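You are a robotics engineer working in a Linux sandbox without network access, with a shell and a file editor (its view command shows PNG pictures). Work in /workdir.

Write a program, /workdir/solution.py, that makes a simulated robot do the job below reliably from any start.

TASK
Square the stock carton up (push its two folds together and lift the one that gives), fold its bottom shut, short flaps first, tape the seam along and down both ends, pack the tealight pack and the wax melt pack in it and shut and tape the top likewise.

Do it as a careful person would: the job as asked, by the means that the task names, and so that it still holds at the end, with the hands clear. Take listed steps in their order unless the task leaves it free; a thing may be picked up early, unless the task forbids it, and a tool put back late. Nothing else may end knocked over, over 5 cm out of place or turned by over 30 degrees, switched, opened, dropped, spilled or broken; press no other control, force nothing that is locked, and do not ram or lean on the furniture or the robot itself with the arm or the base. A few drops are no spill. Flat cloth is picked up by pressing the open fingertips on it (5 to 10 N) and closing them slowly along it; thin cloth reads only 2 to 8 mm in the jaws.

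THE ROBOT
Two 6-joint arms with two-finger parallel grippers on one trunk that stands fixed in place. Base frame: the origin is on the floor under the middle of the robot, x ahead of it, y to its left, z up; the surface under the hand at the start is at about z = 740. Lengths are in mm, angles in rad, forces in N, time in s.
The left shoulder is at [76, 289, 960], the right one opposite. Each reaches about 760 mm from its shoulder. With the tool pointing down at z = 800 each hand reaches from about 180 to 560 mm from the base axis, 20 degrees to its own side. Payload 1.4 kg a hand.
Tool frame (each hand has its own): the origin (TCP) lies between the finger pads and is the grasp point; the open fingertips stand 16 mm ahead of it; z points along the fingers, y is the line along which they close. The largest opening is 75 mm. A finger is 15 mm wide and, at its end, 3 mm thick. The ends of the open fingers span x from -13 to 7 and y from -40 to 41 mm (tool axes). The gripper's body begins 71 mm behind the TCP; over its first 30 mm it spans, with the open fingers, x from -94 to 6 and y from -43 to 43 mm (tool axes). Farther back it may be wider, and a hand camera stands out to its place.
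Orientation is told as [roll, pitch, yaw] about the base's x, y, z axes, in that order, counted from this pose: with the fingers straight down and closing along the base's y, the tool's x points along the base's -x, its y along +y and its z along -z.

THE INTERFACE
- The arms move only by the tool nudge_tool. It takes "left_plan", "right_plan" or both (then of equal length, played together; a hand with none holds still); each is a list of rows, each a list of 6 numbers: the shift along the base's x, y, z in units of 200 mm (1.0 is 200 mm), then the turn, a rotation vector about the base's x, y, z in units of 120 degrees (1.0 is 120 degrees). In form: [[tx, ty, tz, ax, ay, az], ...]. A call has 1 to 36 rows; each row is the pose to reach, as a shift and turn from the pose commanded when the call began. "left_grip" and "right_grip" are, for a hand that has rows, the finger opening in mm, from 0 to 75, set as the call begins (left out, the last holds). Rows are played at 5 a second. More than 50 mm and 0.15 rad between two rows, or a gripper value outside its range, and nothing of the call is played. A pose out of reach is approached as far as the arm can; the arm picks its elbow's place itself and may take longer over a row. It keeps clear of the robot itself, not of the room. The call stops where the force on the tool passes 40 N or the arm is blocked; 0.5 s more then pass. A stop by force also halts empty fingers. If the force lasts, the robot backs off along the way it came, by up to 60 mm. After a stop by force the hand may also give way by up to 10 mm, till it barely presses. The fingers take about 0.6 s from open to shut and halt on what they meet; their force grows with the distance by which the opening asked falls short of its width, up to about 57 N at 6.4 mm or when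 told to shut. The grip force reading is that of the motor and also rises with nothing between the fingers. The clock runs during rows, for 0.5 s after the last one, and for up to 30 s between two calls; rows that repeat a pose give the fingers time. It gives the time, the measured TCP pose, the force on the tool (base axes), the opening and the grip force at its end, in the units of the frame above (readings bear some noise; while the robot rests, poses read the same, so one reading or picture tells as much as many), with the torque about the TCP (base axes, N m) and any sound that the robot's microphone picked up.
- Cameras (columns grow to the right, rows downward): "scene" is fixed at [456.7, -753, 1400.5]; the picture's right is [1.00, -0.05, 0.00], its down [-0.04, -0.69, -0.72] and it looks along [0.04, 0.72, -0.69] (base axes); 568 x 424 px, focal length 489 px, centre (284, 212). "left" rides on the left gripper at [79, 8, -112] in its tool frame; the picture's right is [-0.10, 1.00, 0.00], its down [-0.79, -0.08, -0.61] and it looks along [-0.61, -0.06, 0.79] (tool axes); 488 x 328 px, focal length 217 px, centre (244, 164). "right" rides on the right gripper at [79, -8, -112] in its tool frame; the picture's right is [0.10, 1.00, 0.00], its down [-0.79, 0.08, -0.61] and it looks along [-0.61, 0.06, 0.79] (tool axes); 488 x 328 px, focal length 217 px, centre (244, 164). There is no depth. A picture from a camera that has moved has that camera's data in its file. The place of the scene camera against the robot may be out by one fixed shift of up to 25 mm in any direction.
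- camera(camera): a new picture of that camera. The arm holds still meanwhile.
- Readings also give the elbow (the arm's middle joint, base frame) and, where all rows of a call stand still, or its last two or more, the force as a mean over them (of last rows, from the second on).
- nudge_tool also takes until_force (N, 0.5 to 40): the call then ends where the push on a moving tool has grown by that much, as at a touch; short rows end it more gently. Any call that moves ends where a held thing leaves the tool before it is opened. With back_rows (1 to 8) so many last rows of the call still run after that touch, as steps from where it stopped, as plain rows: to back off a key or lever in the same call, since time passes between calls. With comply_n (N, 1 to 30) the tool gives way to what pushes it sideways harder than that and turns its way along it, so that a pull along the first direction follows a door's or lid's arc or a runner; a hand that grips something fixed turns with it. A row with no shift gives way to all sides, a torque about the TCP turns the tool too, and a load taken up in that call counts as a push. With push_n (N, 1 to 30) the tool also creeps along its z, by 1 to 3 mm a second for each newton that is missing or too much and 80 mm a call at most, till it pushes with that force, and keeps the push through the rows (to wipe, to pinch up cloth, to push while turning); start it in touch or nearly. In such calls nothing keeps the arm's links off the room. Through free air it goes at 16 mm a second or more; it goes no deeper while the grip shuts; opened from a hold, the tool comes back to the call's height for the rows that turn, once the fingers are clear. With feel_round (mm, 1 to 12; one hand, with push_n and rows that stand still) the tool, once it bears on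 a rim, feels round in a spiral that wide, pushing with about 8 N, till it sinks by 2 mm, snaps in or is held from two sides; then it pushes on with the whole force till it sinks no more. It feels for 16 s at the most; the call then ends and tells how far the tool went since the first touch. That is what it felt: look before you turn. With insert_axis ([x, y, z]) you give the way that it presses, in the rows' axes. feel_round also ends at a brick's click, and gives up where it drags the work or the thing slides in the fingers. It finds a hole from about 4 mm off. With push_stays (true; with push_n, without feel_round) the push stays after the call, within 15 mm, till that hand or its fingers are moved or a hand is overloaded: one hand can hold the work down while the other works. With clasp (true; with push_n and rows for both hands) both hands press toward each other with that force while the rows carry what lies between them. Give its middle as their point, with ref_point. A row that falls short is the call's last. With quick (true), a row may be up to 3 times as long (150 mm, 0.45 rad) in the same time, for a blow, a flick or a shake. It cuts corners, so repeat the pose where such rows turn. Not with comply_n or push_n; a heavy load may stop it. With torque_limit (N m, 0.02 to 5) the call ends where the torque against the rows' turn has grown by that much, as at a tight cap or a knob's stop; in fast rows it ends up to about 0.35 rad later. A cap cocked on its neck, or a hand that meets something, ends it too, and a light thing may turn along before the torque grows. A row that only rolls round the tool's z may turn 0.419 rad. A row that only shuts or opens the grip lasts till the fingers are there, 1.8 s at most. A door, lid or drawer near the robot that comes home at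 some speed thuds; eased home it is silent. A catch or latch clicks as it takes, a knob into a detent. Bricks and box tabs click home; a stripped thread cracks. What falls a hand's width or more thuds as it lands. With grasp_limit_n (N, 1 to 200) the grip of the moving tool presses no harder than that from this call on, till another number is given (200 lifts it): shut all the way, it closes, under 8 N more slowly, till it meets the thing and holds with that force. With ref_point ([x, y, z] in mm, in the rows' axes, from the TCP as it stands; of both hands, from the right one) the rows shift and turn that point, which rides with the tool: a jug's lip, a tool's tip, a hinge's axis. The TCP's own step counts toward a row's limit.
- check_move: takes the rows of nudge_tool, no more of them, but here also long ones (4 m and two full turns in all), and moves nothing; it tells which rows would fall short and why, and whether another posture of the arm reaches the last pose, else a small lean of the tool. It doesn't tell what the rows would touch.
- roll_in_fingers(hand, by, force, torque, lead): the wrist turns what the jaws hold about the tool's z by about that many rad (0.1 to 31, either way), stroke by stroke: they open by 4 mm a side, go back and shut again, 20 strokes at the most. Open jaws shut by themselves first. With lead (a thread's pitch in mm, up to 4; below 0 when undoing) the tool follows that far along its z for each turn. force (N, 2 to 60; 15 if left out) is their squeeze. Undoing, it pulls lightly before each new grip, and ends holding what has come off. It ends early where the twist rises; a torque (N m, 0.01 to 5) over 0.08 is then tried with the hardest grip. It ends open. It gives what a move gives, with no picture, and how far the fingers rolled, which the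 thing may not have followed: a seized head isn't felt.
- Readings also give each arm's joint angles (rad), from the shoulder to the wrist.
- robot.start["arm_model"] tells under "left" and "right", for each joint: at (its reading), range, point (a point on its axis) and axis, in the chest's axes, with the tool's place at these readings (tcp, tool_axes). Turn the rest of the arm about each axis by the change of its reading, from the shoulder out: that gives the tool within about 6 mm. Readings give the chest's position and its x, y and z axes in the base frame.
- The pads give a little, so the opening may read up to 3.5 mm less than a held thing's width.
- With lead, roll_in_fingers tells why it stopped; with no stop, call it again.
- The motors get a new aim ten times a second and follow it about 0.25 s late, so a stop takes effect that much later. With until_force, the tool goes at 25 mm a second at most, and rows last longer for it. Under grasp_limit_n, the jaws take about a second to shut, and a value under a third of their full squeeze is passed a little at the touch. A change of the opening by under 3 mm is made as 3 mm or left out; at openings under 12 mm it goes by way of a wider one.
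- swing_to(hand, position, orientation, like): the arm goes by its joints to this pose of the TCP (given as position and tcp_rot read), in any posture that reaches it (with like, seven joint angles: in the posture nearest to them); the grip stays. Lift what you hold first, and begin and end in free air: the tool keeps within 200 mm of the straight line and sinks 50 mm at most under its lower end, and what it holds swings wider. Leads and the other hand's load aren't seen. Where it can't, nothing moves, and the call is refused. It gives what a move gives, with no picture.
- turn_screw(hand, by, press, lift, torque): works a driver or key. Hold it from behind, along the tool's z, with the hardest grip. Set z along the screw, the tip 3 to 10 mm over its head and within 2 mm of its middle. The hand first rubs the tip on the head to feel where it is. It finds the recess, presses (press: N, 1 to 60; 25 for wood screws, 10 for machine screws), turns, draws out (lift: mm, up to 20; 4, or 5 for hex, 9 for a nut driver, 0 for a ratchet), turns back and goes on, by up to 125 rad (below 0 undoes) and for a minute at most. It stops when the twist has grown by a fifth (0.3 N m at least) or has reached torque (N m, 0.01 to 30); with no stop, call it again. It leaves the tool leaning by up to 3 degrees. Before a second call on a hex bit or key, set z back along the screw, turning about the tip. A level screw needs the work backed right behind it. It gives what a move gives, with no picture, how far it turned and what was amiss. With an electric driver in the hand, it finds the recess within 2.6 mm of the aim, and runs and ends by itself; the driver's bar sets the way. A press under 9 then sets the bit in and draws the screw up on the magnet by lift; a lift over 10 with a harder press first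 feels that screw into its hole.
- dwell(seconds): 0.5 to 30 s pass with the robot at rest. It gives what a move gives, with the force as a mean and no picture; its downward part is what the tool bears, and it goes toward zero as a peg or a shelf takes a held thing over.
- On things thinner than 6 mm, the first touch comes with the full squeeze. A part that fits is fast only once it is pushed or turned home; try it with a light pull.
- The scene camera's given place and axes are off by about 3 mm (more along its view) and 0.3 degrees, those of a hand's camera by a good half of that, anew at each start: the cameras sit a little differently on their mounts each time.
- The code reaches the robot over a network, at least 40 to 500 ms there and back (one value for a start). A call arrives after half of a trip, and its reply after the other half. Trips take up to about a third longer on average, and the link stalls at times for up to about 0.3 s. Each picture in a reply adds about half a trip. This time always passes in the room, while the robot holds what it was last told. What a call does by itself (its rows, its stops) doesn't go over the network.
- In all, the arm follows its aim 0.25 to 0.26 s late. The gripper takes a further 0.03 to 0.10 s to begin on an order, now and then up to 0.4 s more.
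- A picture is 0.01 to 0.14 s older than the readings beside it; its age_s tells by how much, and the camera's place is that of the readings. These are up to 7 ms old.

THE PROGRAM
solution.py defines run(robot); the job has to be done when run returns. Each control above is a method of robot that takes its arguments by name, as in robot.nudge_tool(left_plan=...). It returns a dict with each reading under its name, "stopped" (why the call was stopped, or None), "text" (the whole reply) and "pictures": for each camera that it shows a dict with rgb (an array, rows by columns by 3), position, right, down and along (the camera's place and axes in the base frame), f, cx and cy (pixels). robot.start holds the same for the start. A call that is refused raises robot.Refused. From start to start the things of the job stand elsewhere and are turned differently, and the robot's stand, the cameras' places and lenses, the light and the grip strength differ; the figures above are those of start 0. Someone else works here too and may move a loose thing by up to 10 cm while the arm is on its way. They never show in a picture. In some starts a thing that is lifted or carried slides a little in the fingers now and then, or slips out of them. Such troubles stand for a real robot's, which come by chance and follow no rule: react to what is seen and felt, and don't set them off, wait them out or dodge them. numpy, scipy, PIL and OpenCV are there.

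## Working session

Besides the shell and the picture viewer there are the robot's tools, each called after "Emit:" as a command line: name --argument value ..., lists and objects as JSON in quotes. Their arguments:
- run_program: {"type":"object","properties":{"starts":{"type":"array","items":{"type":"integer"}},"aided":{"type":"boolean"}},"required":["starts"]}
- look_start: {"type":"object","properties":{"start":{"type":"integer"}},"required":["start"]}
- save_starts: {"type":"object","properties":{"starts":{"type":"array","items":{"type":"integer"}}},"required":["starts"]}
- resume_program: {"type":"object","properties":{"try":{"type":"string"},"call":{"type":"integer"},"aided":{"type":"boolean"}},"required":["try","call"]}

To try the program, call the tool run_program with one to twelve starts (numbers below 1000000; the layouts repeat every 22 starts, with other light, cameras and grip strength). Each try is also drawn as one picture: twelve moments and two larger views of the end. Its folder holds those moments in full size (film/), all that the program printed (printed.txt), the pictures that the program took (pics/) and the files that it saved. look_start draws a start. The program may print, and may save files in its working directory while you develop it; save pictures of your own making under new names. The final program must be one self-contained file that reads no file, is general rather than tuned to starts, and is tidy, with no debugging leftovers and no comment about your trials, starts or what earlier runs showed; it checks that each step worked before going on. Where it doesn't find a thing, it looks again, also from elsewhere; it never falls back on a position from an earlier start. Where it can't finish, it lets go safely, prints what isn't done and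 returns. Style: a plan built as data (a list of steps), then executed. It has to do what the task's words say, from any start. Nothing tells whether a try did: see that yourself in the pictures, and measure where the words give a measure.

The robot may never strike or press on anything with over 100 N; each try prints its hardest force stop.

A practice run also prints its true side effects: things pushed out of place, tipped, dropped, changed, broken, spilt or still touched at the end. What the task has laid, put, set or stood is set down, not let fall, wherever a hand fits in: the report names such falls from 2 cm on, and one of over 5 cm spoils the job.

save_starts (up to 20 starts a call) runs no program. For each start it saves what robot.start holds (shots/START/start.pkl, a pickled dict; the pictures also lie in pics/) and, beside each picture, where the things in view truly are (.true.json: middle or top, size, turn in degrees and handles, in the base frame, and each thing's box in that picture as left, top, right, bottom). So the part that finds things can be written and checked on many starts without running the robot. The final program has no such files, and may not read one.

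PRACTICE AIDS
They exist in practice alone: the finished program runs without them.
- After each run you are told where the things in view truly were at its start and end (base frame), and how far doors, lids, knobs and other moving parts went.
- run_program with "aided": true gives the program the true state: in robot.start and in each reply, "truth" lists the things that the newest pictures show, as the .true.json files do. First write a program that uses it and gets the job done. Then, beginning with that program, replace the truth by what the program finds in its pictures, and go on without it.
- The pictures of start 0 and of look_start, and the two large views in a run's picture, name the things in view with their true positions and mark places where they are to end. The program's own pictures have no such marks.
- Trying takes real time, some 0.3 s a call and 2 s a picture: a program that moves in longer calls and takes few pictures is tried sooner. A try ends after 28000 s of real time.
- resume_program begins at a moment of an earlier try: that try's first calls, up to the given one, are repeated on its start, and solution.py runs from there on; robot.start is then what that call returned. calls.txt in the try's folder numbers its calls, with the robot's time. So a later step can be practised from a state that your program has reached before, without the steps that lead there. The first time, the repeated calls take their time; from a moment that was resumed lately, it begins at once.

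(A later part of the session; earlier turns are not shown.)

```bash
cd /workdir && cat src/g_carton.py src/y_truth.py src/z_dev.py
```

```text
    # ------------------------------------------------------------ squaring up and turning

    def slide_flat(self):
        """Slides the flat carton under two fingertips until it lies straight before the robot."""
        for _ in range(6):
            self.see_carton()
            centre, yaw, goal = level(self.carton.centre) + TABLE * Z, wrap(self.carton.yaw), FLAT_PLACE.copy()
            if abs(yaw) < 5 and norm(centre - goal) < 22:
                return
            turn = -np.clip(yaw, -50, 50)
            if abs(yaw) > 50:
                goal[0] = min(goal[0], self.edge + 245)
            lead = np.clip(0.4 * (goal - centre)[1], 0, 60) * (abs(yaw) < 45) * self.carton.along

            def tip(hand, share, height, force=0.0):
                offset = rot(Z, turn * share) @ (lead + rot(Z, -turn / 2) @ (100 * SIDE[hand] * Y))
                return pressing(hand, centre + (goal - centre) * share + offset + height * Z, force)

            self.arms.travel(each(tip, 0, 80), grip=0)
            self.confirm_carton()
            self.arms.go(each(lambda hand: [tip(hand, 0, 25), tip(hand, 0, 9, 7)]), step=15, hold=1)
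            self.arms.go(each(lambda hand: [tip(hand, share, 9, 7) for share in np.linspace(0.2, 1.05, 5)]), step=15, hold=1)
            self.arms.go(each(lambda hand: [tip(hand, 1, 25), tip(hand, 1, 130)]))
            self.carton = self.carton.changed(place=goal, yaw=yaw + turn)
        raise Trouble("the carton doesn't slide into place")

    def square_up(self):
        """Pushes the two folds together, lifts the right one, and bends it past square so that it stays."""
        if self.carton.skew > 70:
            self.slide_flat()
        arms, carton = self.arms, self.carton
        right, away, start = -carton.along, carton.away, 90 - carton.skew
        fixed = level(carton.centre) - (HALF_LONG + HALF_WIDE * sin(carton.skew)) * right + TABLE * Z
        stop = tool(1.1 * right + 0.1 * away - Z, -away)

        def fold(angle):
            return fixed + (222 + 160 * cos(angle)) * right + 160 * sin(angle) * Z

        def lifter(point, angle):
            overhang = np.interp(angle, (0, 45, 90, 135), (0, 0.32, 0.32, 0))
            return tip_at(point, tool(overhang * right + 0.4 * away - Z, -away))

        def squeezing(stages):
            lines = [(angle, force * unit(fold(angle) - fixed)) for angle, force in stages]
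            return {LEFT: [pushing(LEFT, tip_at(fixed, stop), level(push) - 2 * Z) for _, push in lines],
                    RIGHT: [pushing(RIGHT, lifter(fold(angle) - 4 * Z, angle), -push) for angle, push in lines]}

        first = start * (start > 20)
        arms.travel({LEFT: tip_at(fixed - 25 * right + 100 * Z, stop), RIGHT: lifter(fold(first) + 20 * right + 100 * Z, 0)},
                    grip=0)
        self.confirm_carton()
        arms.go({LEFT: tip_at(fixed - 15 * right - 2 * Z, stop), RIGHT: lifter(fold(first) + 18 * right - 2 * Z, 0)}, step=15)
        if not first:
            for stages in ([(0, 5), (0, 12)], [(6, 18), (12, 27)]):
                arms.go(squeezing(stages), step=10, hold=1)
        stages = [(25, 16), (40, 11), (60, 8), (80, 7), (100, 7), (115, 8), (128, 9), (138, 10)]
        arms.go(squeezing([(angle, force) for angle, force in stages if angle > first]), step=10, hold=5)
        paths = squeezing([(120, 4), (100, 0)])
        paths[LEFT][1:] = [tip_at(fixed - out * right + up * Z, stop) for out, up in ((30, 10), (70, 40), (70, 120))]
        paths[RIGHT] += [lifter(fold(80) + 25 * right + 5 * Z, 0), lifter(fold(80) + 70 * right - 40 * away + 40 * Z, 0)]
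        arms.go(paths, step=15)
        self.see_carton(*[carton.changed(place=fixed + (HALF_LONG + HALF_WIDE * sin(skew)) * right, skew=skew)
                          for skew in (2, 45, FLAT)])
        require(abs(self.carton.skew) < 12, "the carton is not square")

    def stand_up(self, x, y):
        """Pinches both short flaps of the lying carton and rolls it till it stands with them on top."""
        arms, carton = self.arms, self.carton
        if carton.standing:
            return
        foot, margin = (TOP_WALL, 70) if carton.lower == SHUT else (FLAP_REACH, 98)
        goal = vec(max(x, self.edge + margin), y, 0)
        start = level(carton.centre) + max(5, min(570, self.edge + 325) - carton.centre[0]) * carton.away

        def pinch(hand, roll, dip, reach, height=0.0, lift=0.0, centre=start):
            turn = rot(Z, -carton.yaw * roll / 90) @ rot(carton.along, roll)
            middle = centre + (goal - centre) * roll / 90 + (TABLE + SIDE_WALL * cos(roll) + foot * sin(roll) + height) * Z
            p = middle + turn @ (SIDE[hand] * (HALF_LONG + CARD_THICK / 2) * carton.along - reach * carton.away - 5 * Z)
            return pushing(hand, (p, turn @ tool(carton.away * cos(dip) - Z * sin(dip), -Z)), lift * Z)

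        def shut(*hands):
            arms.grip(hands, 0)
            require(all(arms.opening(hand) > 1 for hand in hands), "a flap is not in the fingers")

        here, lift = level(carton.centre), 1.0
        arms.travel(each(pinch, 0, 50, 165, 130, centre=here), grip=50)
        self.confirm_carton()
        arms.travel(each(pinch, 0, 30, 156, 15, centre=here))
        arms.go(each(lambda hand: [pinch(hand, 0, 26, 132, centre=here), pinch(hand, 0, 17, 124)]), step=10, hold=1)
        shut(*HANDS)
        arms.go(each(lambda hand: [pinch(hand, roll, 17, 126, 8, lift) for roll in (0, 10, 20, 30, 45)]), step=15, hold=1)
        for hand in HANDS:
            arms.grip([hand], 16)
            arms.go({hand: [pinch(hand, 45, -5, 122, 5), pinch(hand, 45, -28, 106, 4)]}, turn=0.08, hold=1, brushing=True)
            shut(hand)
        arms.go(each(lambda hand: [pinch(hand, roll, -28, 106, 12, lift) for roll in (50, 60, 70, 80, 90)]), step=15, hold=1)
        arms.go(each(pinch, 90, -28, 106, -2), step=8, hold=1)
        arms.grip(HANDS, 40)
        arms.go(each(lambda hand: [pinch(hand, 90, -28, 150), pinch(hand, 90, -35, 180)]), brushing=True)
        self.see_carton(carton.changed(place=goal, yaw=0, standing=True), carton)
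        require(self.carton.standing, "the carton doesn't stand")

    def clasp(self, middle, yaw):
        """Sets a fingertip on each end wall, to both sides of a point."""
        self.arms.travel(each(clasping, middle + 110 * Z, yaw, gap=50, outward=28), grip=0)
        self.confirm_carton()
        self.arms.go(each(lambda hand: [clasping(hand, middle, yaw, gap=gap) for gap in (22, 5)]))
        self.arms.go(each(clasping, middle, yaw, CLASP), step=10)

    def turn_to(self, x, y, yaw):
        """Slides and turns the standing carton between two fingertips."""
        for _ in range(3):
            carton = self.carton
            goal = vec(max(x, self.edge + 92), y, carton.centre[2])
            if abs(carton.yaw - yaw) < 6 and norm(carton.centre - goal) < 25:
                return

            def tips(hand, share, force=0.0, gap=0.0):
                middle = carton.centre + (goal - carton.centre) * share + 10 * Z
                return clasping(hand, middle, carton.yaw + (yaw - carton.yaw) * share, force, gap)

            self.clasp(carton.centre + 10 * Z, carton.yaw)
            self.arms.go(each(lambda hand: [tips(hand, share, CLASP) for share in np.linspace(0.125, 1.03, 8)]),
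                         step=12, turn=0.07, hold=1)
            self.arms.go(each(lambda hand: [tips(hand, 1), tips(hand, 1, gap=22)]), step=12)
            self.arms.go(each(clasping, goal + 110 * Z - 40 * rot(Z, yaw) @ X, yaw, gap=50, outward=32))
            self.see_carton(carton.changed(place=goal, yaw=yaw))
        require(abs(self.carton.yaw - yaw) < 10, "the carton doesn't turn")

    def lay_down(self):
        """Rolls the carton away over its far edge, clasped near its taped end, till its open end faces the robot."""
        carton = self.carton
        if not carton.standing:
            return
        hold = vec(-SIDE_WALL - 58, 0, FLAP_REACH + 10)
        first, last = level(carton.centre) + SIDE_WALL * carton.away, vec(530 - FLAP_REACH, -60, 0)

        def tips(hand, roll, force=CLASP, gap=0.0, height=0.0):
            yaw = carton.yaw * (1 - roll / 90)
            pivot = first + (last - first) * roll / 90 + (TABLE + height + np.interp(roll, (0, 35, 90), (0, 5, -2))) * Z
            middle = pivot + rot(Z, yaw) @ rot(Y, roll) @ hold
            return clasping(hand, middle, yaw, force, gap, 22 + roll / 7, 0.5 * (force > 0))

        self.clasp(first + TABLE * Z + rot(Z, carton.yaw) @ hold, carton.yaw)
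        self.arms.go(each(lambda hand: [tips(hand, roll) for roll in range(10, 91, 10)]), step=10, hold=2)
        self.arms.go(each(lambda hand: [tips(hand, 90, 0), tips(hand, 90, 0, 25), tips(hand, 90, 0, 50, 80)]), step=15)
        self.see_carton(carton.changed(last + FLAP_REACH * X, 0, flaps=OPEN, standing=False, lower=SHUT), carton)
        require(not self.carton.standing, "the carton doesn't lie down")

    # ------------------------------------------------------------ flaps

    def bend_short_flaps(self, hands, angles):
        """Pinches the upright short flaps and bends them about their creases."""
        carton = self.carton

        def pinch(hand, angle, above=0.0):
            hinge = carton.centre + SIDE[hand] * HALF_LONG * carton.along + SHORT_HINGE * Z
            p = hinge + SIDE[hand] * CARD_THICK / 2 * carton.along + (68 + above) * Z
            R = leaning(hand, carton.along, 0, 35 if angles[0] > 0 else 25)
            return swung((p, R), hinge, rot(carton.away, SIDE[hand] * angle))

        self.arms.go({hand: pinch(hand, 0) for hand in hands}, step=15, hold=1)
        self.arms.grip(hands, 0)
        require(all(self.arms.opening(hand) > 1 for hand in hands), "a flap is not in the fingers")
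        self.arms.go({hand: [pinch(hand, angle) for angle in angles] for hand in hands}, brushing=True)
        self.arms.grip(hands, 40)
        self.arms.go({hand: pinch(hand, angles[-1] * 0.7, 42) for hand in hands}, brushing=True)

    def above_short_flap(self, hand):
        point = self.carton.centre + SIDE[hand] * HALF_LONG * self.carton.along + (FLAP_REACH + 45) * Z
        return point, leaning(hand, self.carton.along, 0, 32)

    def push_short_flaps(self, hands, start):
        def path(hand):
            return [at_short_flap(hand, self.carton, angle, min(5.5, 1 + (angle - start) / 4.5))
                    for angle in (*np.linspace(start, 55, 5), 70, 85, 100, 115)]

        self.arms.go({hand: path(hand) for hand in hands}, step=12, hold=1)

    def crease(self, hand):
        """Squeezes a short flap toward its wall, far enough for it to spring back to about level."""
        for angle, force, opening in [(130, 3, 55), (150, 2, 35), (165, 1, 20)]:
            self.arms.go({hand: at_short_flap(hand, self.carton, angle, force, opening=opening)},
                         step=8, hold=2, grip=opening, brushing=True, grasp_limit_n=22)

    def leave_short_flap(self, hand):
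        carton = self.carton
        self.arms.go({hand: at_short_flap(hand, carton, 122)}, step=10, grip=75, brushing=True, grasp_limit_n=200)
        self.arms.go({hand: [at_short_flap(hand, carton, 90), at_short_flap(hand, carton, 60, gap=15),
                             at_short_flap(hand, carton, 0, gap=20, radius=100)]}, brushing=True)

    def fold_bottom_short_flaps(self):
        """The open tube shears at a touch, so the first flap is bent in by a pinch, and then wedges it."""
        arms, carton = self.arms, self.carton

        def backstop(gap):
            point = on_flap(carton, carton.along, 0, -20, gap)[0]
            return tip_at(point, leaning(LEFT, carton.along, 50, 25))

        arms.travel({LEFT: at_short_flap(LEFT, carton, 0, gap=50, opening=0, radius=105, inward=25),
                     RIGHT: self.above_short_flap(RIGHT)}, grip={LEFT: 0, RIGHT: 45})
        self.confirm_carton()
        arms.go({LEFT: [backstop(40), backstop(6)]})
        if carton.flaps[1] < 20:
            self.bend_short_flaps([RIGHT], (15, 30, 44))
        arms.go({RIGHT: at_short_flap(RIGHT, carton, 10, gap=20, radius=110)})
        arms.go({RIGHT: at_short_flap(RIGHT, carton, 15, gap=15)}, grip=75, hold=1)
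        self.push_short_flaps([RIGHT], 18)
        self.crease(RIGHT)
        arms.go({LEFT: [backstop(40), at_short_flap(LEFT, carton, 0, gap=20)]}, grip=75)
        self.push_short_flaps([LEFT], 0)
        self.crease(LEFT)
        self.leave_short_flap(RIGHT)
        self.leave_short_flap(LEFT)
        self.see_carton(carton.changed(flaps=(90, 90, *carton.flaps[2:])))
        require(min(self.carton.flaps[:2]) > 70, "the short flaps are not folded in")

    def fold_top_short_flaps(self):
        """The packs keep the left flap from being creased, so it is held down till the far flap lies over it."""
        arms, carton = self.arms, self.carton
        arms.travel(each(at_short_flap, carton, -15, gap=25, radius=115), grip=75)
        self.confirm_carton()
        arms.go(each(at_short_flap, carton, -15, gap=20))
        self.push_short_flaps(HANDS, -10)
        holding = moved(at_short_flap(LEFT, carton, 102, 4), -18 * carton.away)
        arms.go({LEFT: holding}, step=10)
        self.crease(RIGHT)
        self.leave_short_flap(RIGHT)
        arms.travel({RIGHT: raised(at_far_corner(carton, 10, 70), 25)}, grip=55)
        arms.go({RIGHT: [at_far_corner(carton, 0, 55), at_far_corner(carton, 0)]}, step=15, hold=1)
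        arms.grip([RIGHT], 0)
        require(arms.opening(RIGHT) > 1, "the far flap is not in the fingers")
        arms.go({RIGHT: [at_far_corner(carton, angle) for angle in (15, 30, 45, 56, 66, 38)]}, step=10, turn=0.08, brushing=True)
        arms.grip([RIGHT], 30)
        arms.go({RIGHT: at_far_corner(carton, 32, 70), LEFT: raised(holding, 105)}, step=20, brushing=True)
        self.see_carton(carton.changed(flaps=(88, 90, 0, 32)))
        require(min(self.carton.flaps[:2]) > 70 and self.carton.flaps[3] > 18, "the flaps don't stay folded in")

    def fold_long_flaps(self):
        """Both at once, so that their pushes cancel."""
        arms, carton = self.arms, self.carton

        def tip(hand, share, force=0.0, **options):
            start = np.clip(carton.flaps[3 if hand == far_hand(carton) else 2] - 5, 0, 45)
            return at_long_flap(hand, carton, start + (90 - start) * share, force, **options)

        arms.travel(each(tip, 0, gap=22, radius=110, outward=28), grip=0)
        self.confirm_carton()
        arms.go(each(tip, 0, gap=22, radius=66, outward=22))
        forces = (1, 5, 6, 6, 7, 7, 10)
        arms.go(each(lambda hand: [tip(hand, k / 6, force) for k, force in enumerate(forces)]), step=12, hold=2)
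        arms.go(each(lambda hand: [at_long_flap(hand, carton, 70, gap=10, radius=50),
                                   at_long_flap(hand, carton, 45, gap=35, radius=70),
                                   at_long_flap(hand, carton, 30, gap=45, radius=100, outward=28)]))
        self.see_carton(carton.changed(flaps=(90, 90, 47, 47)))
        require(min(self.carton.flaps[2:]) > 30, "the long flaps are not folded in")

    # ------------------------------------------------------------ packing

    def spread_short_flaps(self):
        self.arms.travel(each(self.above_short_flap), grip=45)
        self.confirm_carton()
        self.bend_short_flaps(HANDS, (-12, -24, -35, -18))
        self.see_carton(self.carton.changed(flaps=(-12, -12, 0, 0)))

    def put_in(self, name, aside):
        """Sets a pack on the carton's floor, this far beyond its middle and toward the left, clear of the right flap."""
        arms, pack = self.arms, self.packs[name]
        grip_height, off_middle = pack.size[2] - 4, (pack.size[0] - 95) / 3
        arms.travel({RIGHT: resting(RIGHT)})
        point, axis, lean = self.take_pack(pack, TABLE + grip_height, -off_middle)
        require(lean < 15, f"the {pack.name} is not held upright")
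        carton, floor = self.carton, TABLE + 2 * CARD_THICK

        def carrying(height, aside=0.0, along=16.0, extra=0.0, weight=2.0):
            p = level(carton.centre) + aside * carton.away + along * carton.along + (floor + grip_height + height) * Z
            pose = swung(holding_pack(p, carton.along, lean - 3 + extra), p, rot(carton.along, -aside / 3.5))
            return pushing(LEFT, within_reach(LEFT, pose), weight * Z)

        arms.travel({LEFT: [carrying(185, along=230, extra=15), carrying(185, along=10, extra=14)]}, step=30)
        self.confirm_carton(LEFT)
        arms.go({LEFT: [carrying(145, along=-off_middle, extra=5), carrying(85, along=0), carrying(50, along=10),
                        carrying(48, aside)]}, step=15)
        arms.go({LEFT: carrying(2, aside, weight=0)}, step=10, hold=1)
        arms.grip([LEFT], pack.size[1] + 10)
        self.set_down = None
        place = carton.centre + aside * carton.away + (16 + off_middle) * carton.along
        pack.values, pack.floor = vec(*place[:2], heading(carton.along)), floor
        arms.go({LEFT: [carrying(50, aside, weight=0), carrying(60, along=5, weight=0), carrying(120, along=5, weight=0),
                        carrying(175, along=20, extra=14, weight=0)]}, step=20, brushing=True)
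        require(pack.find(arms.look(LEFT)), f"the {pack.name} is not in the carton")
        self.see_carton()

def true_carton(things):
    T={t['name'].replace('stock carton ',''):t for t in things}
    al=[T[n]['now'] for n in('left wall','right wall') if n in T]+[180-T[n]['now'] for n in('back wall',) if n in T]
    a=al[0] if al else 88; up=[T.get(f'{k} top flap',{}).get('now') for k in('right','left','front','back')]; lo=[T.get(f'{k} bottom flap',{}).get('now') for k in('right','left','front','back')]
    parts=carton_parts(a-90,[x or 0 for x in up],[x or 0 for x in lo]); P=[];Q=[]
    for i,k in enumerate(('right','left','front','back')):
        for j,nm in enumerate(('stock carton' if k=='front' else k+' wall',k+' top flap',k+' bottom flap')):
            if nm in T: P.append(parts[3*i+j].mean(0));Q.append(T[nm]['centre'])
    if len(P)<3: return None
    P=np.array(P);Q=np.array(Q,float)
    if np.linalg.svd(P-P.mean(0))[1][1]<30: return None
    R=Rotation.align_vectors(Q-Q.mean(0),P-P.mean(0))[0].as_matrix(); c=Q.mean(0)-R@P.mean(0)
    return dict(c=c,R=R,a=a,up=up,lo=lo,parts=[p@R.T+c for p in parts],err=np.abs(P@R.T+c-Q).max(),yaw=wrap(heading(R[:,0])+90))


# ================= dev harness
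import pickle, sys, time, re, builtins, traceback, os
np.set_printoptions(precision=1,suppress=True,linewidth=200)
_out=open('out.txt','w'); _log=[]; _states={}; _calls=[0]; _truth={}; _job=[None]; _rows=[]
def say(*a): _out.write(' '.join(str(x) for x in a)+'\n'); _out.flush()
def print(*a): say('PRINT',*a); builtins.print(*a)
def I(v): return '('+','.join('%.0f'%x for x in v)+')'
def where():
    f=sys._getframe(2)
    while f and (f.f_code.co_name in('go','travel','grip','settle','watch','roll','shut','_go','look','_look','along_top','<listcomp>')): f=f.f_back
    return f'{f.f_code.co_name}:{f.f_lineno}'
class Counted:
    def __init__(s,r): s.r=r; s.start=r.start; s.Refused=r.Refused
    def __getattr__(s,k):
        def call(**a):
            _calls[0]+=1; r=getattr(s.r,k)(**a)
            if k=='camera': s.pic=r
            return r
        return call
def extra(s,w):
    T={t['name']:t for t in s.reply.get('truth') or []}; j=_job[0]
    if not T or not j.carton or not j.carton.standing: return ''
    C=true_carton(list(T.values())); o=''
    if w.startswith(('draw_tape','carry_back')):
        c=j.carton; A=np.column_stack([c.along,c.away,Z]); p,R=gun_in_hand(s.pose(RIGHT)); x=A.T@R[:,0]
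        o=f" read{I(A.T@(p+R@ROLLER-c.top))}{np.degrees(np.arctan2(-x[0],-x[2])):.0f}"; g=T.get('blue tape gun')
        if g and C:
            t=c.changed(place=C['c'],yaw=wrap(C['yaw'],180)); A=np.column_stack([t.along,t.away,Z]); d=A.T@(vec(*g['centre'])-g['handles'][0])
            lean=np.degrees(np.arctan2(-d[0],-d[2]))-10.8; R=gun_standing(0*X,X,lean)[1]; r=A.T@(vec(*g['centre'])-C['c']-54.5*Z)+R@ROLLER
            o+=f" true{I(r)}{lean:.0f} tilt{g['tilt']}"
    if C and w.startswith(('draw_tape','hold_down','crease','fold_top','fold_long','leave','push_short','put_in')):
        f=lambda v:'/'.join('-' if x is None else '%.0f'%x for x in v)
        o+=f" box{I(C['c'][:2])}{wrap(C['yaw'],180):.0f} a{C['a']:.0f} {f(C['up'] if C['R'][2,2]>0 else C['lo'])}"
    return o
_go0=Arms.go
def _go(s,paths,*a,**k):
    w=where()
    for h,p in paths.items():
        m=min(inverse(h,x)[1] for x in (p if isinstance(p,list) else [p]))
        if m<0: say('  !! reach',w,h,'%.2f'%m,[np.round(inverse(h,x)[0],2).tolist() for x in (p if isinstance(p,list) else [p]) if inverse(h,x)[1]==m][:1])
    s.where=w
    try: return _go0(s,paths,*a,**k)
    finally:
        o=f"{w} c{_calls[0]} t{s.reply['time_s']:.0f}"
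        for h in paths: o+=f" |{h[0].upper()}{I(s.pose(h)[0])} e{I(s.pose(h)[0]-s.aim[h][0])} F{I(s.reply[h+'_force'])} w{s.opening(h):.1f}/{s.squeeze(h):.0f}"
        try: o+=extra(s,w)
        except Exception as e: o+=' ?'+repr(e)[:40]
        say('  .',o,' '.join(l[:170] for l in s.reply['text'].split('\n') if not re.match(r'(left_|right_|time_s|chest|left joints|right joints|stops so far)',l)))
Arms.go=_go
_look0=Arms.look
def _look(s,*hands):
    out=[]; w=where(); _truth.clear()
    for h in hands:
        out+=_look0(s,h); r=s.robot.pic
        for t in r.get('truth') or []: _truth[t['name']]=t
        p=dict(r['pictures'][h]); p['rgb']=cv2.imencode('.png',np.asarray(p['rgb'],np.uint8))[1]
        _log.append(dict(cam=h,where=w,call=_calls[0],pic=p,read=s.reading(h),w=s.opening(h),cal=s.calibration[h].copy(),truth=r.get('truth')))
    return out
if not os.environ.get('DRY'): Arms.look=_look
def truth_line():
    C=true_carton(list(_truth.values())) if _truth else None
    if C is None: return ''
    f=lambda v:'/'.join('-' if x is None else '%.0f'%x for x in v)
    return f"TRUE {I(C['c'])} yaw {C['yaw']:.0f} up {I(100*C['R'][:,2])} a {C['a']:.0f} top {f(C['up'])} bot {f(C['lo'])}"
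_fc0=find_carton
def find_carton(views,expected):
    c,q=_fc0(views,expected)
    say(f" carton #{len(_log)-1} {sys._getframe(1).f_code.co_name[:4]} q{q:.2f} {I(c.centre)} yaw {c.yaw:.0f} skew {c.skew:.0f} {I(c.flaps)}",truth_line()); return c,q
_pf0=Pack.find
def _pf(s,views):
    v,q=locate(views,s.model,s.values,vec(30,30,30),pitch=15); ok=_pf0(s,views); t=_truth.get(s.name)
    say(f" {s.name} #{len(_log)-1} q{q:.2f} {I(v)}",t and f"TRUE {I(t['centre'])} {t['yaw']} tilt {t['tilt']}"); return ok
if not os.environ.get('DRY'): Pack.find=_pf
_fg0=Job.find_gun
def _fg(s,views):
    v,q=locate(views,gun_model,[None]*3 if s.gun is None else s.gun,vec(30,30,15),360,15); t=_truth.get('blue tape gun')
    say(f" gun #{len(_log)-1} q{q:.2f} {I(v)}",t and f"TRUE {I(t['centre'])} {t['yaw']} tilt {t['tilt']}"); return _fg0(s,views)
if not os.environ.get('DRY'): Job.find_gun=_fg
_tc0=tape_cover
def tape_cover(views,carton):
    r=_tc0(views,carton); say(' tape',np.round(r,2).tolist(),[(n,{k:v for k,v in t.items() if k not in('name','box')}) for n,t in _truth.items() if 'tape' in n and 'gun' not in n]); return [1,1,1] if TRUST_TAPE else r
def dump(j):
    a=j.arms; c=j.carton
    return pickle.dumps(dict(arms={k:getattr(a,k) for k in('calibration','slack','sent','aim','adrift')},reply={k:v for k,v in a.reply.items() if k not in('pictures','truth')},job={k:getattr(j,k) for k in('gun','gun_home','edge')},
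        packs={n:dict(p.__dict__) for n,p in j.packs.items()},carton=c and (c.values,c.standing,c.lower),calls=_calls[0]))
def load(j,b):
    d=pickle.loads(b); j.arms.__dict__.update(d['arms']); j.__dict__.update(d['job']); j.carton=Carton(*d['carton']); j.arms.reply=d['reply']; _calls[0]=d['calls']
    for n,p in j.packs.items(): p.__dict__.update(d['packs'][n])
def save(): pickle.dump(_log,open('log.pkl','wb')); pickle.dump(_states,open('states.pkl','wb'))
def wrapped(i,name,step):
    def f(job,*a):
        if RESUME and _job[0] is None: load(job,pickle.load(open(f'/workdir/runs/{RESUME[0]}/states.pkl','rb'))[RESUME[1]])
        _job[0]=job; _states.setdefault(i,dump(job)); save()
        say(f"== {i} {name} call {_calls[0]} t{job.arms.reply['time_s']:.0f} real {time.time()-_t0:.0f} cpu {time.process_time():.0f}")
        step(job,*a)
        if i==0:
            say(' cal',job.arms.calibration,'edge',job.edge); T={t['name']:t for e in _log for t in e['truth'] or []}
            if T:
                C=true_carton(list(T.values())); say(' err carton',I(job.carton.centre-C['c']),'%.1f'%wrap(job.carton.yaw-C['yaw']),*[(I(v[:2]-vec(*T[n]['centre'][:2])),round(float(wrap(v[2]-T[n]['yaw'],180)),1)) for n,v in [(p.name,p.values) for p in job.packs.values()]+[('blue tape gun',job.gun)] if n in T])
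    return f
_run0=run; _t0=time.time()
def run(robot):
    steps=[(n,wrapped(i,n,s),*a) for i,(n,s,*a) in enumerate(PLAN)]
    PLAN[:]=steps[RESUME[1] if RESUME else 0:LAST+1]
    try: _run0(Counted(robot))
    except Exception: say(traceback.format_exc()); raise
    finally:
        if _job[0]: _states.setdefault(LAST+1,dump(_job[0]))
        save(); say('== end call',_calls[0],'real %.0f'%(time.time()-_t0))
RESUME=None; LAST=99; TRUST_TAPE=True
```

```bash
cd /workdir && ls runs | tail -5 && awk '/== 14/,0' runs/058_start9/out.txt | cut -c1-260 | head -70
```

```text
054_start9
055_start9
056_start9
057_start9
058_start9
== 14 fold the top's short flaps call 275 t524 real 282 cpu 5
  . fold_top_short_flaps:1248 c276 t528 |L(450,292,938) e(3,0,2) F(-2,-2,1) w75.1/0 |R(415,-121,935) e(1,-1,-1) F(5,2,2) w74.5/0 box(448,79)-4 a88 -12/-12/-2/0 
 carton #38 conf q0.83 (448,85,794) yaw -4 skew -3 (-12,-12,3,-5) TRUE (448,79,793) yaw -4 up (-0,0,100) a 88 top -12/-12/-2/0 bot 90/90/90/90
  . fold_top_short_flaps:1250 c279 t529 |L(445,274,890) e(1,-1,1) F(1,1,2) w75.1/0 |R(418,-106,889) e(2,-3,-0) F(2,-1,3) w74.5/0 box(448,79)-4 a88 -12/-12/-2/0 
  . push_short_flaps:1205 c280 t534 |L(434,187,816) e(10,-15,10) F(-1,-2,5) w75.1/0 |R(418,-16,816) e(15,24,19) F(2,2,4) w74.9/2 box(446,79)-4 a88 121/117/-2/0 
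  . fold_top_short_flaps:1253 c281 t535 |L(423,184,831) e(14,-8,9) F(7,-1,1) w75.1/0 box(446,79)-4 a88 121/103/-2/0 
  . crease:1210 c282 t537 |R(420,-13,814) e(7,16,12) F(-1,0,3) w55.6/1 box(446,79)-4 a88 130/102/-2/0 
  . crease:1210 c283 t538 |R(421,-15,814) e(4,14,11) F(-0,1,3) w33.7/2 box(446,79)-4 a88 144/102/-2/0 
  . crease:1210 c284 t539 |R(420,-20,812) e(1,7,6) F(-2,-2,1) w19.3/3 box(446,79)-4 a88 160/102/-1/0 
  . leave_short_flap:1215 c285 t541 |R(423,-10,822) e(1,5,4) F(4,4,-1) w75.1/0 box(446,80)-4 a88 115/102/-1/0 
  . leave_short_flap:1216 c286 t543 |R(418,-86,931) e(2,0,-1) F(5,2,1) w75.1/0 box(446,80)-4 a88 84/102/-1/0 
  . fold_top_short_flaps:1256 c287 t546 |R(503,-74,954) e(2,-1,0) F(-8,1,-2) w55.1/0 box(446,80)-4 a88 84/102/-1/0 
  . fold_top_short_flaps:1257 c288 t549 |R(521,-10,904) e(0,-1,0) F(-6,-2,1) w55.1/0 box(446,80)-4 a88 84/102/-1/0 
  . fold_top_short_flaps:1258 c289 t550 |R(520,-9,905) e(-1,1,1) F(-5,-2,0) w2.7/56 box(447,80)-4 a88 84/103/-0/0 
  . fold_top_short_flaps:1260 c290 t556 |R(484,-6,893) e(-1,0,1) F(2,-0,0) w2.5/56 box(447,81)-4 a88 84/103/38/0 
  . fold_top_short_flaps:1261 c291 t558 |R(484,-7,894) e(-1,-1,1) F(-0,-0,-3) w29.5/0 box(447,81)-4 a88 84/103/29/0 
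  . fold_top_short_flaps:1262 c292 t560 |R(469,-71,918) e(-1,-1,-0) F(-1,2,-1) w29.5/0 |L(410,188,928) e(1,-4,1) F(-1,0,-3) w75.1/0 box(447,81)-4 a88 84/88/29/0 
  . see_carton:876 c293 t563 |L(344,223,1009) e(1,-1,1) F(0,1,-3) w75.1/0 |R(344,-55,1007) e(0,-1,-1) F(-1,-1,-4) w29.5/0 
 carton #40 see_ q0.97 (446,86,794) yaw -4 skew -3 (89,92,1,30) TRUE (447,81,793) yaw -4 up (0,-0,100) a 88 top 84/88/29/0 bot 90/90/90/90
== 15 fold the top's long flaps call 295 t563 real 327 cpu 6
  . fold_long_flaps:1274 c296 t567 |L(498,107,969) e(2,-0,2) F(-4,-0,-0) w0.0/41 |R(333,100,967) e(-1,-1,1) F(6,6,1) w0.0/43 box(447,81)-4 a88 84/88/29/0 
 carton #42 conf q0.93 (449,85,794) yaw -4 skew -2 (89,93,1,29) TRUE (447,81,793) yaw -4 up (0,-0,100) a 88 top 84/88/29/0 bot 90/90/90/90
  . fold_long_flaps:1276 c299 t569 |L(517,106,928) e(-0,-0,1) F(-8,-0,-2) w0.0/41 |R(333,101,923) e(-1,-0,0) F(0,0,3) w0.0/43 box(447,81)-4 a88 84/88/29/0 
  . fold_long_flaps:1278 c300 t574 |L(482,121,861) e(30,-6,42) F(-6,1,14) w0.0/42 |R(412,81,855) e(39,30,66) F(-5,-3,13) w0.0/43 box(514,82)6 a89 84/87/28/16 
  . fold_long_flaps:1279 c301 t577 |L(514,107,969) e(2,1,2) F(4,1,1) w0.0/41 |R(367,99,968) e(0,1,1) F(0,-0,-2) w0.0/44 box(526,85)6 a89 84/87/29/3 
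  . see_carton:876 c302 t580 |L(345,225,1007) e(1,-0,-0) F(4,-1,1) w0.0/42 |R(344,-52,1011) e(0,0,4) F(-4,-1,-5) w0.0/43 
 carton #44 see_ q0.95 (525,89,794) yaw 6 skew -2 (90,91,46,31) TRUE (526,85,793) yaw 6 up (0,-0,100) a 89 top 84/87/29/3 bot 90/90/90/90
== 16 tape the top call 304 t580 real 343 cpu 6
  . clasp:1132 c305 t584 |L(502,261,928) e(2,-0,2) F(-4,-1,-2) w0.0/41 |R(533,-85,925) e(-1,-1,-1) F(3,2,2) w0.0/44 
 carton #46 conf q0.87 (525,93,794) yaw 5 skew -1 (30,93,76,28) TRUE (526,85,793) yaw 6 up (0,-0,100) a 89 top 84/87/29/3 bot 90/90/90/90
  . clasp:1134 c308 t586 |L(506,216,819) e(-0,-0,2) F(-1,1,2) w0.0/41 |R(530,-40,819) e(-1,-1,2) F(-8,-4,2) w0.0/43 
  . clasp:1135 c309 t588 |L(504,207,821) e(2,35,-11) F(-4,9,2) w0.0/41 |R(530,-28,823) e(16,-39,-13) F(-8,-12,2) w0.0/43 
  . turn_to:1150 c310 t592 |L(396,64,822) e(-38,26,-39) F(-1,4,0) w0.0/41 |R(580,-83,818) e(49,-30,12) F(8,-4,2) w0.0/43 
  . turn_to:1152 c311 t594 |L(367,78,817) e(-1,0,-1) F(3,-3,-2) w0.0/42 |R(600,-96,812) e(2,-1,0) F(-3,1,1) w0.0/43 
  . turn_to:1153 c312 t595 |L(323,59,918) e(2,1,0) F(-1,3,-5) w0.0/42 |R(597,-146,909) e(-0,-1,-1) F(9,0,-1) w0.0/43 
  . see_carton:876 c313 t599 |L(386,133,1008) e(1,-1,1) F(-7,2,-4) w0.0/41 |R(386,-145,1008) e(1,-2,0) F(4,1,2) w0.0/42 
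 carton #48 see_ q0.96 (497,0,794) yaw 53 skew -2 (89,90,4,29) TRUE (495,-7,793) yaw 54 up (-0,0,100) a 89 top 84/87/28/3 bot 90/90/90/90
  . hold_down:1325 c316 t601 |L(432,49,961) e(-0,0,1) F(6,-3,2) w75.1/0 box(495,-7)54 a89 84/87/28/3 
 carton #49 conf q0.87 (498,-6,794) yaw 53 skew -4 (89,94,3,28) TRUE (495,-7,793) yaw 53 up (0,0,100) a 89 top 84/87/28/3 bot 90/90/90/90
  . hold_down:1327 c318 t604 |L(409,60,856) e(10,-11,18) F(-1,-2,10) w74.9/0 box(496,-6)53 a89 84/86/25/3 
  . hold_down:1328 c319 t608 |L(388,77,807) e(0,0,0) F(-1,-1,0) w44.8/0 box(414,50)52 a89 84/120/25/3 stopped in row 14 (left hand): the force on the tool passed its limit at 90 N (the readings are from after the stop); the commanded pose is now the measured o
PRINT Could not tape the top: stopped in row 14 (left hand): the force on the tool passed its limit at 90 N (the readings are from after the stop); the commanded pose is now the measured one
  . back_off:1439 c320 t609 |R(386,-147,1007) e(1,-1,0) F(1,1,2) w14.9/0 
  . back_off:1440 c321 t611 |R(378,-163,1123) e(4,-2,0) F(3,2,2) w14.9/0 
  . back_off:1439 c322 t612 |L(387,77,806) e(-1,-0,-0) F(0,0,2) w59.8/0 
  . back_off:1440 c323 t614 |L(361,96,916) e(-6,4,-3) F(-3,2,-4) w59.9/0 
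  . see_carton:876 c324 t615 |L(388,143,1001) e(-6,4,-6) F(-9,2,-4) w59.9/0 |R(400,-138,1006) e(5,1,-1) F(0,-1,2) w14.9/0 
 carton #51 see_ q0.96 (397,78,794) yaw 52 skew -2 (90,93,2,24) TRUE (393,72,793) yaw 52 up (0,0,100) a 89 top 84/86/24/3 bot 90/90/90/90
  . take_gun:980 c328 t621 |R(410,-565,861) e(4,-4,-1) F(-5,5,0) w59.2/0 
 gun #52 q0.76 (424,-504,50) TRUE (426,-505,769) 50.0 tilt 0
  . take_gun:990 c330 t624 |R(404,-559,761) e(3,-2,-1) F(0,0,1) w59.2/0 
  . take_gun:991 c331 t625 |R(401,-557,758) e(2,-2,-5) F(4,-4,-1) w59.4/0 
  . take_gun:991 c332 t626 |R(402,-556,764) e(2,-1,-3) F(2,-2,-1) w59.2/0 
  . take_gun:992 c333 t627 |R(403,-557,764) e(3,-2,-3) F(3,-2,-1) w21.8/56 
  . take_gun:995 c334 t629 |R(407,-561,797) e(-4,-4,-12) F(-0,-0,-7) w21.8/56 
  . lay_gun:999 c335 t631 |R(452,-516,794) e(-13,4,-19) F(5,-3,-6) w21.8/56 
  . lay_gun:1000 c336 t633 |R(452,-517,764) e(3,-2,4) F(0,-1,4) w21.8/55 
  . lay_gun:1001 c337 t636 |R(452,-518,764) e(3,-3,4) F(-1,0,-1) w59.8/0 
  . lay_gun:1003 c338 t637 |R(452,-517,861) e(3,-2,-1) F(-3,2,-3) w59.8/0 
 gun #53 q0.78 (505,-490,9) TRUE (505,-495,769) 9.0 tilt 0
PRINT Not done: tape the top; put the tape gun back
  . clear_hands:1443 c340 t640 |L(332,300,1012) e(2,-0,2) F(0,-2,-0) w59.9/0 |R(334,-300,1009) e(4,-0,-1) F(5,-2,3) w59.8/0 
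== end call 340 real 397
```

```bash
cd /workdir && awk '/== 6/,/== 8/' runs/051_start9/out.txt | cut -c1-240 | head -70; cat last.sh sh.py
```

```text
== 6 fold the bottom's short flaps call 92 t168 real 167 cpu 13
  . fold_bottom_short_flaps:1213 c93 t171 |L(415,106,1038) e(0,0,2) F(3,-2,2) w0.0/43 |R(440,-173,1046) e(-0,0,-1) F(2,1,3) w44.6/0 
 carton #31 conf q0.92 (437,-66,871) yaw 2 skew -0 (-0,1,2,-2) TRUE (437,-69,871) yaw 2 up (0,0,-100) a 87 top -0/1/1/-0 bot 0/0/0/0
  . fold_bottom_short_flaps:1216 c96 t174 |L(427,68,906) e(2,1,-2) F(-6,3,0) w0.0/43 
  . bend_short_flaps:1176 c97 t176 |R(440,-174,988) e(-0,1,2) F(4,2,2) w44.6/0 
  . bend_short_flaps:1177 c98 t177 |R(440,-175,987) e(-1,0,1) F(0,0,0) w2.5/56 
  . bend_short_flaps:1179 c99 t180 |R(440,-125,971) e(1,2,3) F(-5,-9,-0) w2.7/57 
  . bend_short_flaps:1180 c100 t182 |R(441,-126,973) e(2,1,4) F(-1,-1,1) w39.8/1 
  . bend_short_flaps:1181 c101 t183 |R(440,-118,1015) e(1,1,2) F(-1,-2,-2) w39.8/0 
  . fold_bottom_short_flaps:1219 c102 t186 |R(427,-218,1021) e(1,-1,0) F(-0,1,2) w39.8/0 
  . fold_bottom_short_flaps:1220 c103 t187 |R(427,-216,978) e(1,-2,1) F(0,-1,2) w74.7/0 
  . crease:1193 c104 t191 |R(420,-168,893) e(9,13,11) F(0,2,4) w74.9/0 
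  . crease:1195 c105 t192 |R(421,-166,890) e(3,7,7) F(-4,-1,1) w54.9/1 
  . crease:1195 c106 t194 |R(424,-169,888) e(3,7,5) F(-4,-3,0) w35.1/1 
  . crease:1195 c107 t196 |R(427,-172,886) e(3,3,2) F(-1,-1,1) w20.3/2 
  . fold_bottom_short_flaps:1222 c108 t197 |L(416,109,977) e(1,0,2) F(-5,1,-4) w75.1/0 
  . crease:1193 c109 t202 |L(417,39,892) e(16,-21,17) F(1,-1,4) w75.1/0 
  . crease:1195 c110 t203 |L(417,35,892) e(8,-14,12) F(-5,3,1) w55.1/0 
  . crease:1195 c111 t204 |L(418,38,890) e(5,-12,10) F(-3,3,2) w35.5/1 
  . crease:1195 c112 t206 |L(418,42,888) e(2,-7,5) F(-4,3,0) w20.3/2 
  . leave_short_flaps:1202 c113 t208 |R(426,-164,896) e(2,1,1) F(4,2,1) w75.1/0 
  . leave_short_flaps:1203 c114 t210 |R(427,-237,1011) e(1,-0,2) F(-4,2,-2) w75.1/0 
  . leave_short_flaps:1202 c115 t211 |L(419,35,898) e(2,-3,3) F(4,-4,1) w75.1/0 
  . leave_short_flaps:1203 c116 t213 |L(415,107,1010) e(0,-1,1) F(5,-2,1) w75.1/0 
  . see_carton:863 c117 t216 |L(336,75,1085) e(2,-0,1) F(-6,4,-7) w75.1/0 |R(336,-202,1084) e(1,-0,0) F(1,-1,-1) w75.1/0 
 carton #33 see_ q0.92 (430,-63,871) yaw 6 skew 2 (91,92,-1,-0) TRUE (430,-68,871) yaw 6 up (0,-0,-100) a 88 top -0/1/1/1 bot 105/104/-1/-0
== 7 fold the bottom's long flaps call 119 t216 real 217 cpu 13
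  . fold_long_flaps:1242 c120 t220 |L(319,-80,1043) e(1,-0,0) F(4,-4,3) w0.0/38 |R(532,-77,1043) e(2,-0,0) F(-12,-1,-5) w0.0/39 
 carton #35 conf q0.88 (434,-62,871) yaw 6 skew 3 (91,92,2,1) TRUE (430,-68,871) yaw 6 up (0,-0,-100) a 88 top -0/1/1/1 bot 105/104/-1/-0
  . fold_long_flaps:1244 c123 t221 |L(319,-81,1004) e(1,-1,5) F(1,-0,3) w0.0/39 |R(532,-78,1002) e(1,-1,2) F(1,2,1) w0.0/39 
  . fold_long_flaps:1246 c124 t226 |L(396,-71,933) e(35,-38,66) F(1,-1,12) w0.0/39 |R(452,-88,936) e(10,16,42) F(1,-1,14) w0.0/39 
  . fold_long_flaps:1247 c125 t229 |L(353,-76,1046) e(2,1,2) F(-0,2,-4) w0.0/39 |R(497,-81,1045) e(0,-1,2) F(4,0,1) w0.0/38 
  . see_carton:863 c126 t233 |L(329,76,1085) e(1,-0,1) F(-4,2,-2) w0.0/39 |R(327,-202,1084) e(-0,-0,-0) F(-0,-1,-1) w0.0/39 
 carton #37 see_ q0.96 (428,-65,871) yaw 3 skew 2 (90,89,49,49) TRUE (428,-72,871) yaw 3 up (-0,0,-100) a 88 top -0/1/1/1 bot 96/93/47/47
  . clear_hands:1390 c129 t236 |L(331,300,1011) e(1,-0,1) F(6,-2,4) w0.0/38 |R(329,-300,1010) e(-1,0,0) F(4,-1,3) w0.0/39 
== end call 129 real 233
#!/bin/bash
# last.sh START [v] : log of the newest run of that start (v: with moves)
d=$(ls -d /workdir/runs/*_start${1:-*} | sort | tail -1); echo $d
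if [ "$2" = v ]; then cat $d/out.txt; else grep -E -v '^  \. .*w[0-9.]+/[0-9]+ (heard: (rip|, )*)?$' $d/out.txt; fi | cut -c1-230
import sys
from cal import *
L=logged(sys.argv[1]); ims=[]
for k in eval('np.r_['+sys.argv[2]+']'):
    e=L[k]; v=view_of(e); im=draw(v,true_groups([t for x in L if x['call']>=e['call']-1 and x['call']<=e['call']+1 for t in x['truth'] or []])) if 'n' not in sys.argv[5:] else v.rgb.astype(np.uint8)
    cv2.putText(im,f"{k} {e['cam'][0]} {e['where']}",(4,14),0,0.5,(255,0,255),1); ims.append(im)
    if 'c' in sys.argv[5:]: ims.append(PAL[v.classes])
sheet(ims,cols=int(sys.argv[3]),s=float(sys.argv[4]))
```

```bash
cd /workdir && cat cal.py && python3 sh.py 058_start9 '43,44,47,48' 2 1.3 n
```

```text
import pickle,glob,json,sys
exec(''.join(open('/workdir/src/'+f).read() for f in('a_geo.py','b_see.py','c_things.py')))
exec(open('/workdir/src/y_truth.py').read())
from PIL import Image
np.set_printoptions(precision=1,suppress=True,linewidth=200)
def pose_of(st,h): return vec(*st[h+'_position']),Rotation.from_euler('xyz',st[h+'_tcp_rot']).as_matrix()@DOWN
def draw(v,groups,err=None,col=(0,255,0),im=None):
    im=np.clip(v.rgb,0,255).astype(np.uint8).copy() if im is None else im
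    for g in groups:
        cs,_=cv2.findContours(v.outline(g[-1],err),cv2.RETR_LIST,cv2.CHAIN_APPROX_NONE); cv2.drawContours(im,cs,-1,col,1)
    return im
def sheet(ims,out='/workdir/v/a.png',cols=3,s=1):
    h=max(i.shape[0] for i in ims);w=max(i.shape[1] for i in ims)
    W=np.zeros((h*((len(ims)+cols-1)//cols),w*cols,3),np.uint8)
    for j,i in enumerate(ims): W[(j//cols)*h:(j//cols)*h+i.shape[0],(j%cols)*w:(j%cols)*w+i.shape[1]]=i
    if s!=1: W=cv2.resize(W,None,fx=s,fy=s,interpolation=cv2.INTER_CUBIC if s>1 else cv2.INTER_AREA)
    Image.fromarray(W).save(out)
PAL=np.array([(0,0,0),(60,60,60),(230,230,230),(120,30,30),(170,130,80),(255,120,0),(255,255,0),(0,170,170),(0,0,255)],np.uint8)
def logged(run):
    L=pickle.load(open(glob.glob(f'/workdir/runs/{run}*/log.pkl')[0],'rb'))
    for e in L: e['pic']['rgb']=cv2.imdecode(e['pic']['rgb'],1)
    return L
def view_of(e,cal=None): return View(e['cam'],e['pic'],e['read'],e['w'],e['cal'] if cal is None else cal)
def true_groups(things):
    G=[]; T={t['name']:t for t in things}; C=true_carton(things)
    if C: G.append(((CARD,ORANGE),GROUND,C['parts']))
    for p in (Pack('tealight pack',YELLOW,(125,46,40)),Pack('wax melt pack',TEAL,(95,54,36))):
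        if p.name in T: t=T[p.name]; p.floor=t['centre'][2]-p.size[2]/2; G+=p.model([*t['centre'][:2],t['yaw']])
    if 'blue tape gun' in T and T['blue tape gun']['centre'][2]<775: t=T['blue tape gun']; G+=gun_model([*t['centre'][:2],t['yaw']])
    return G
```

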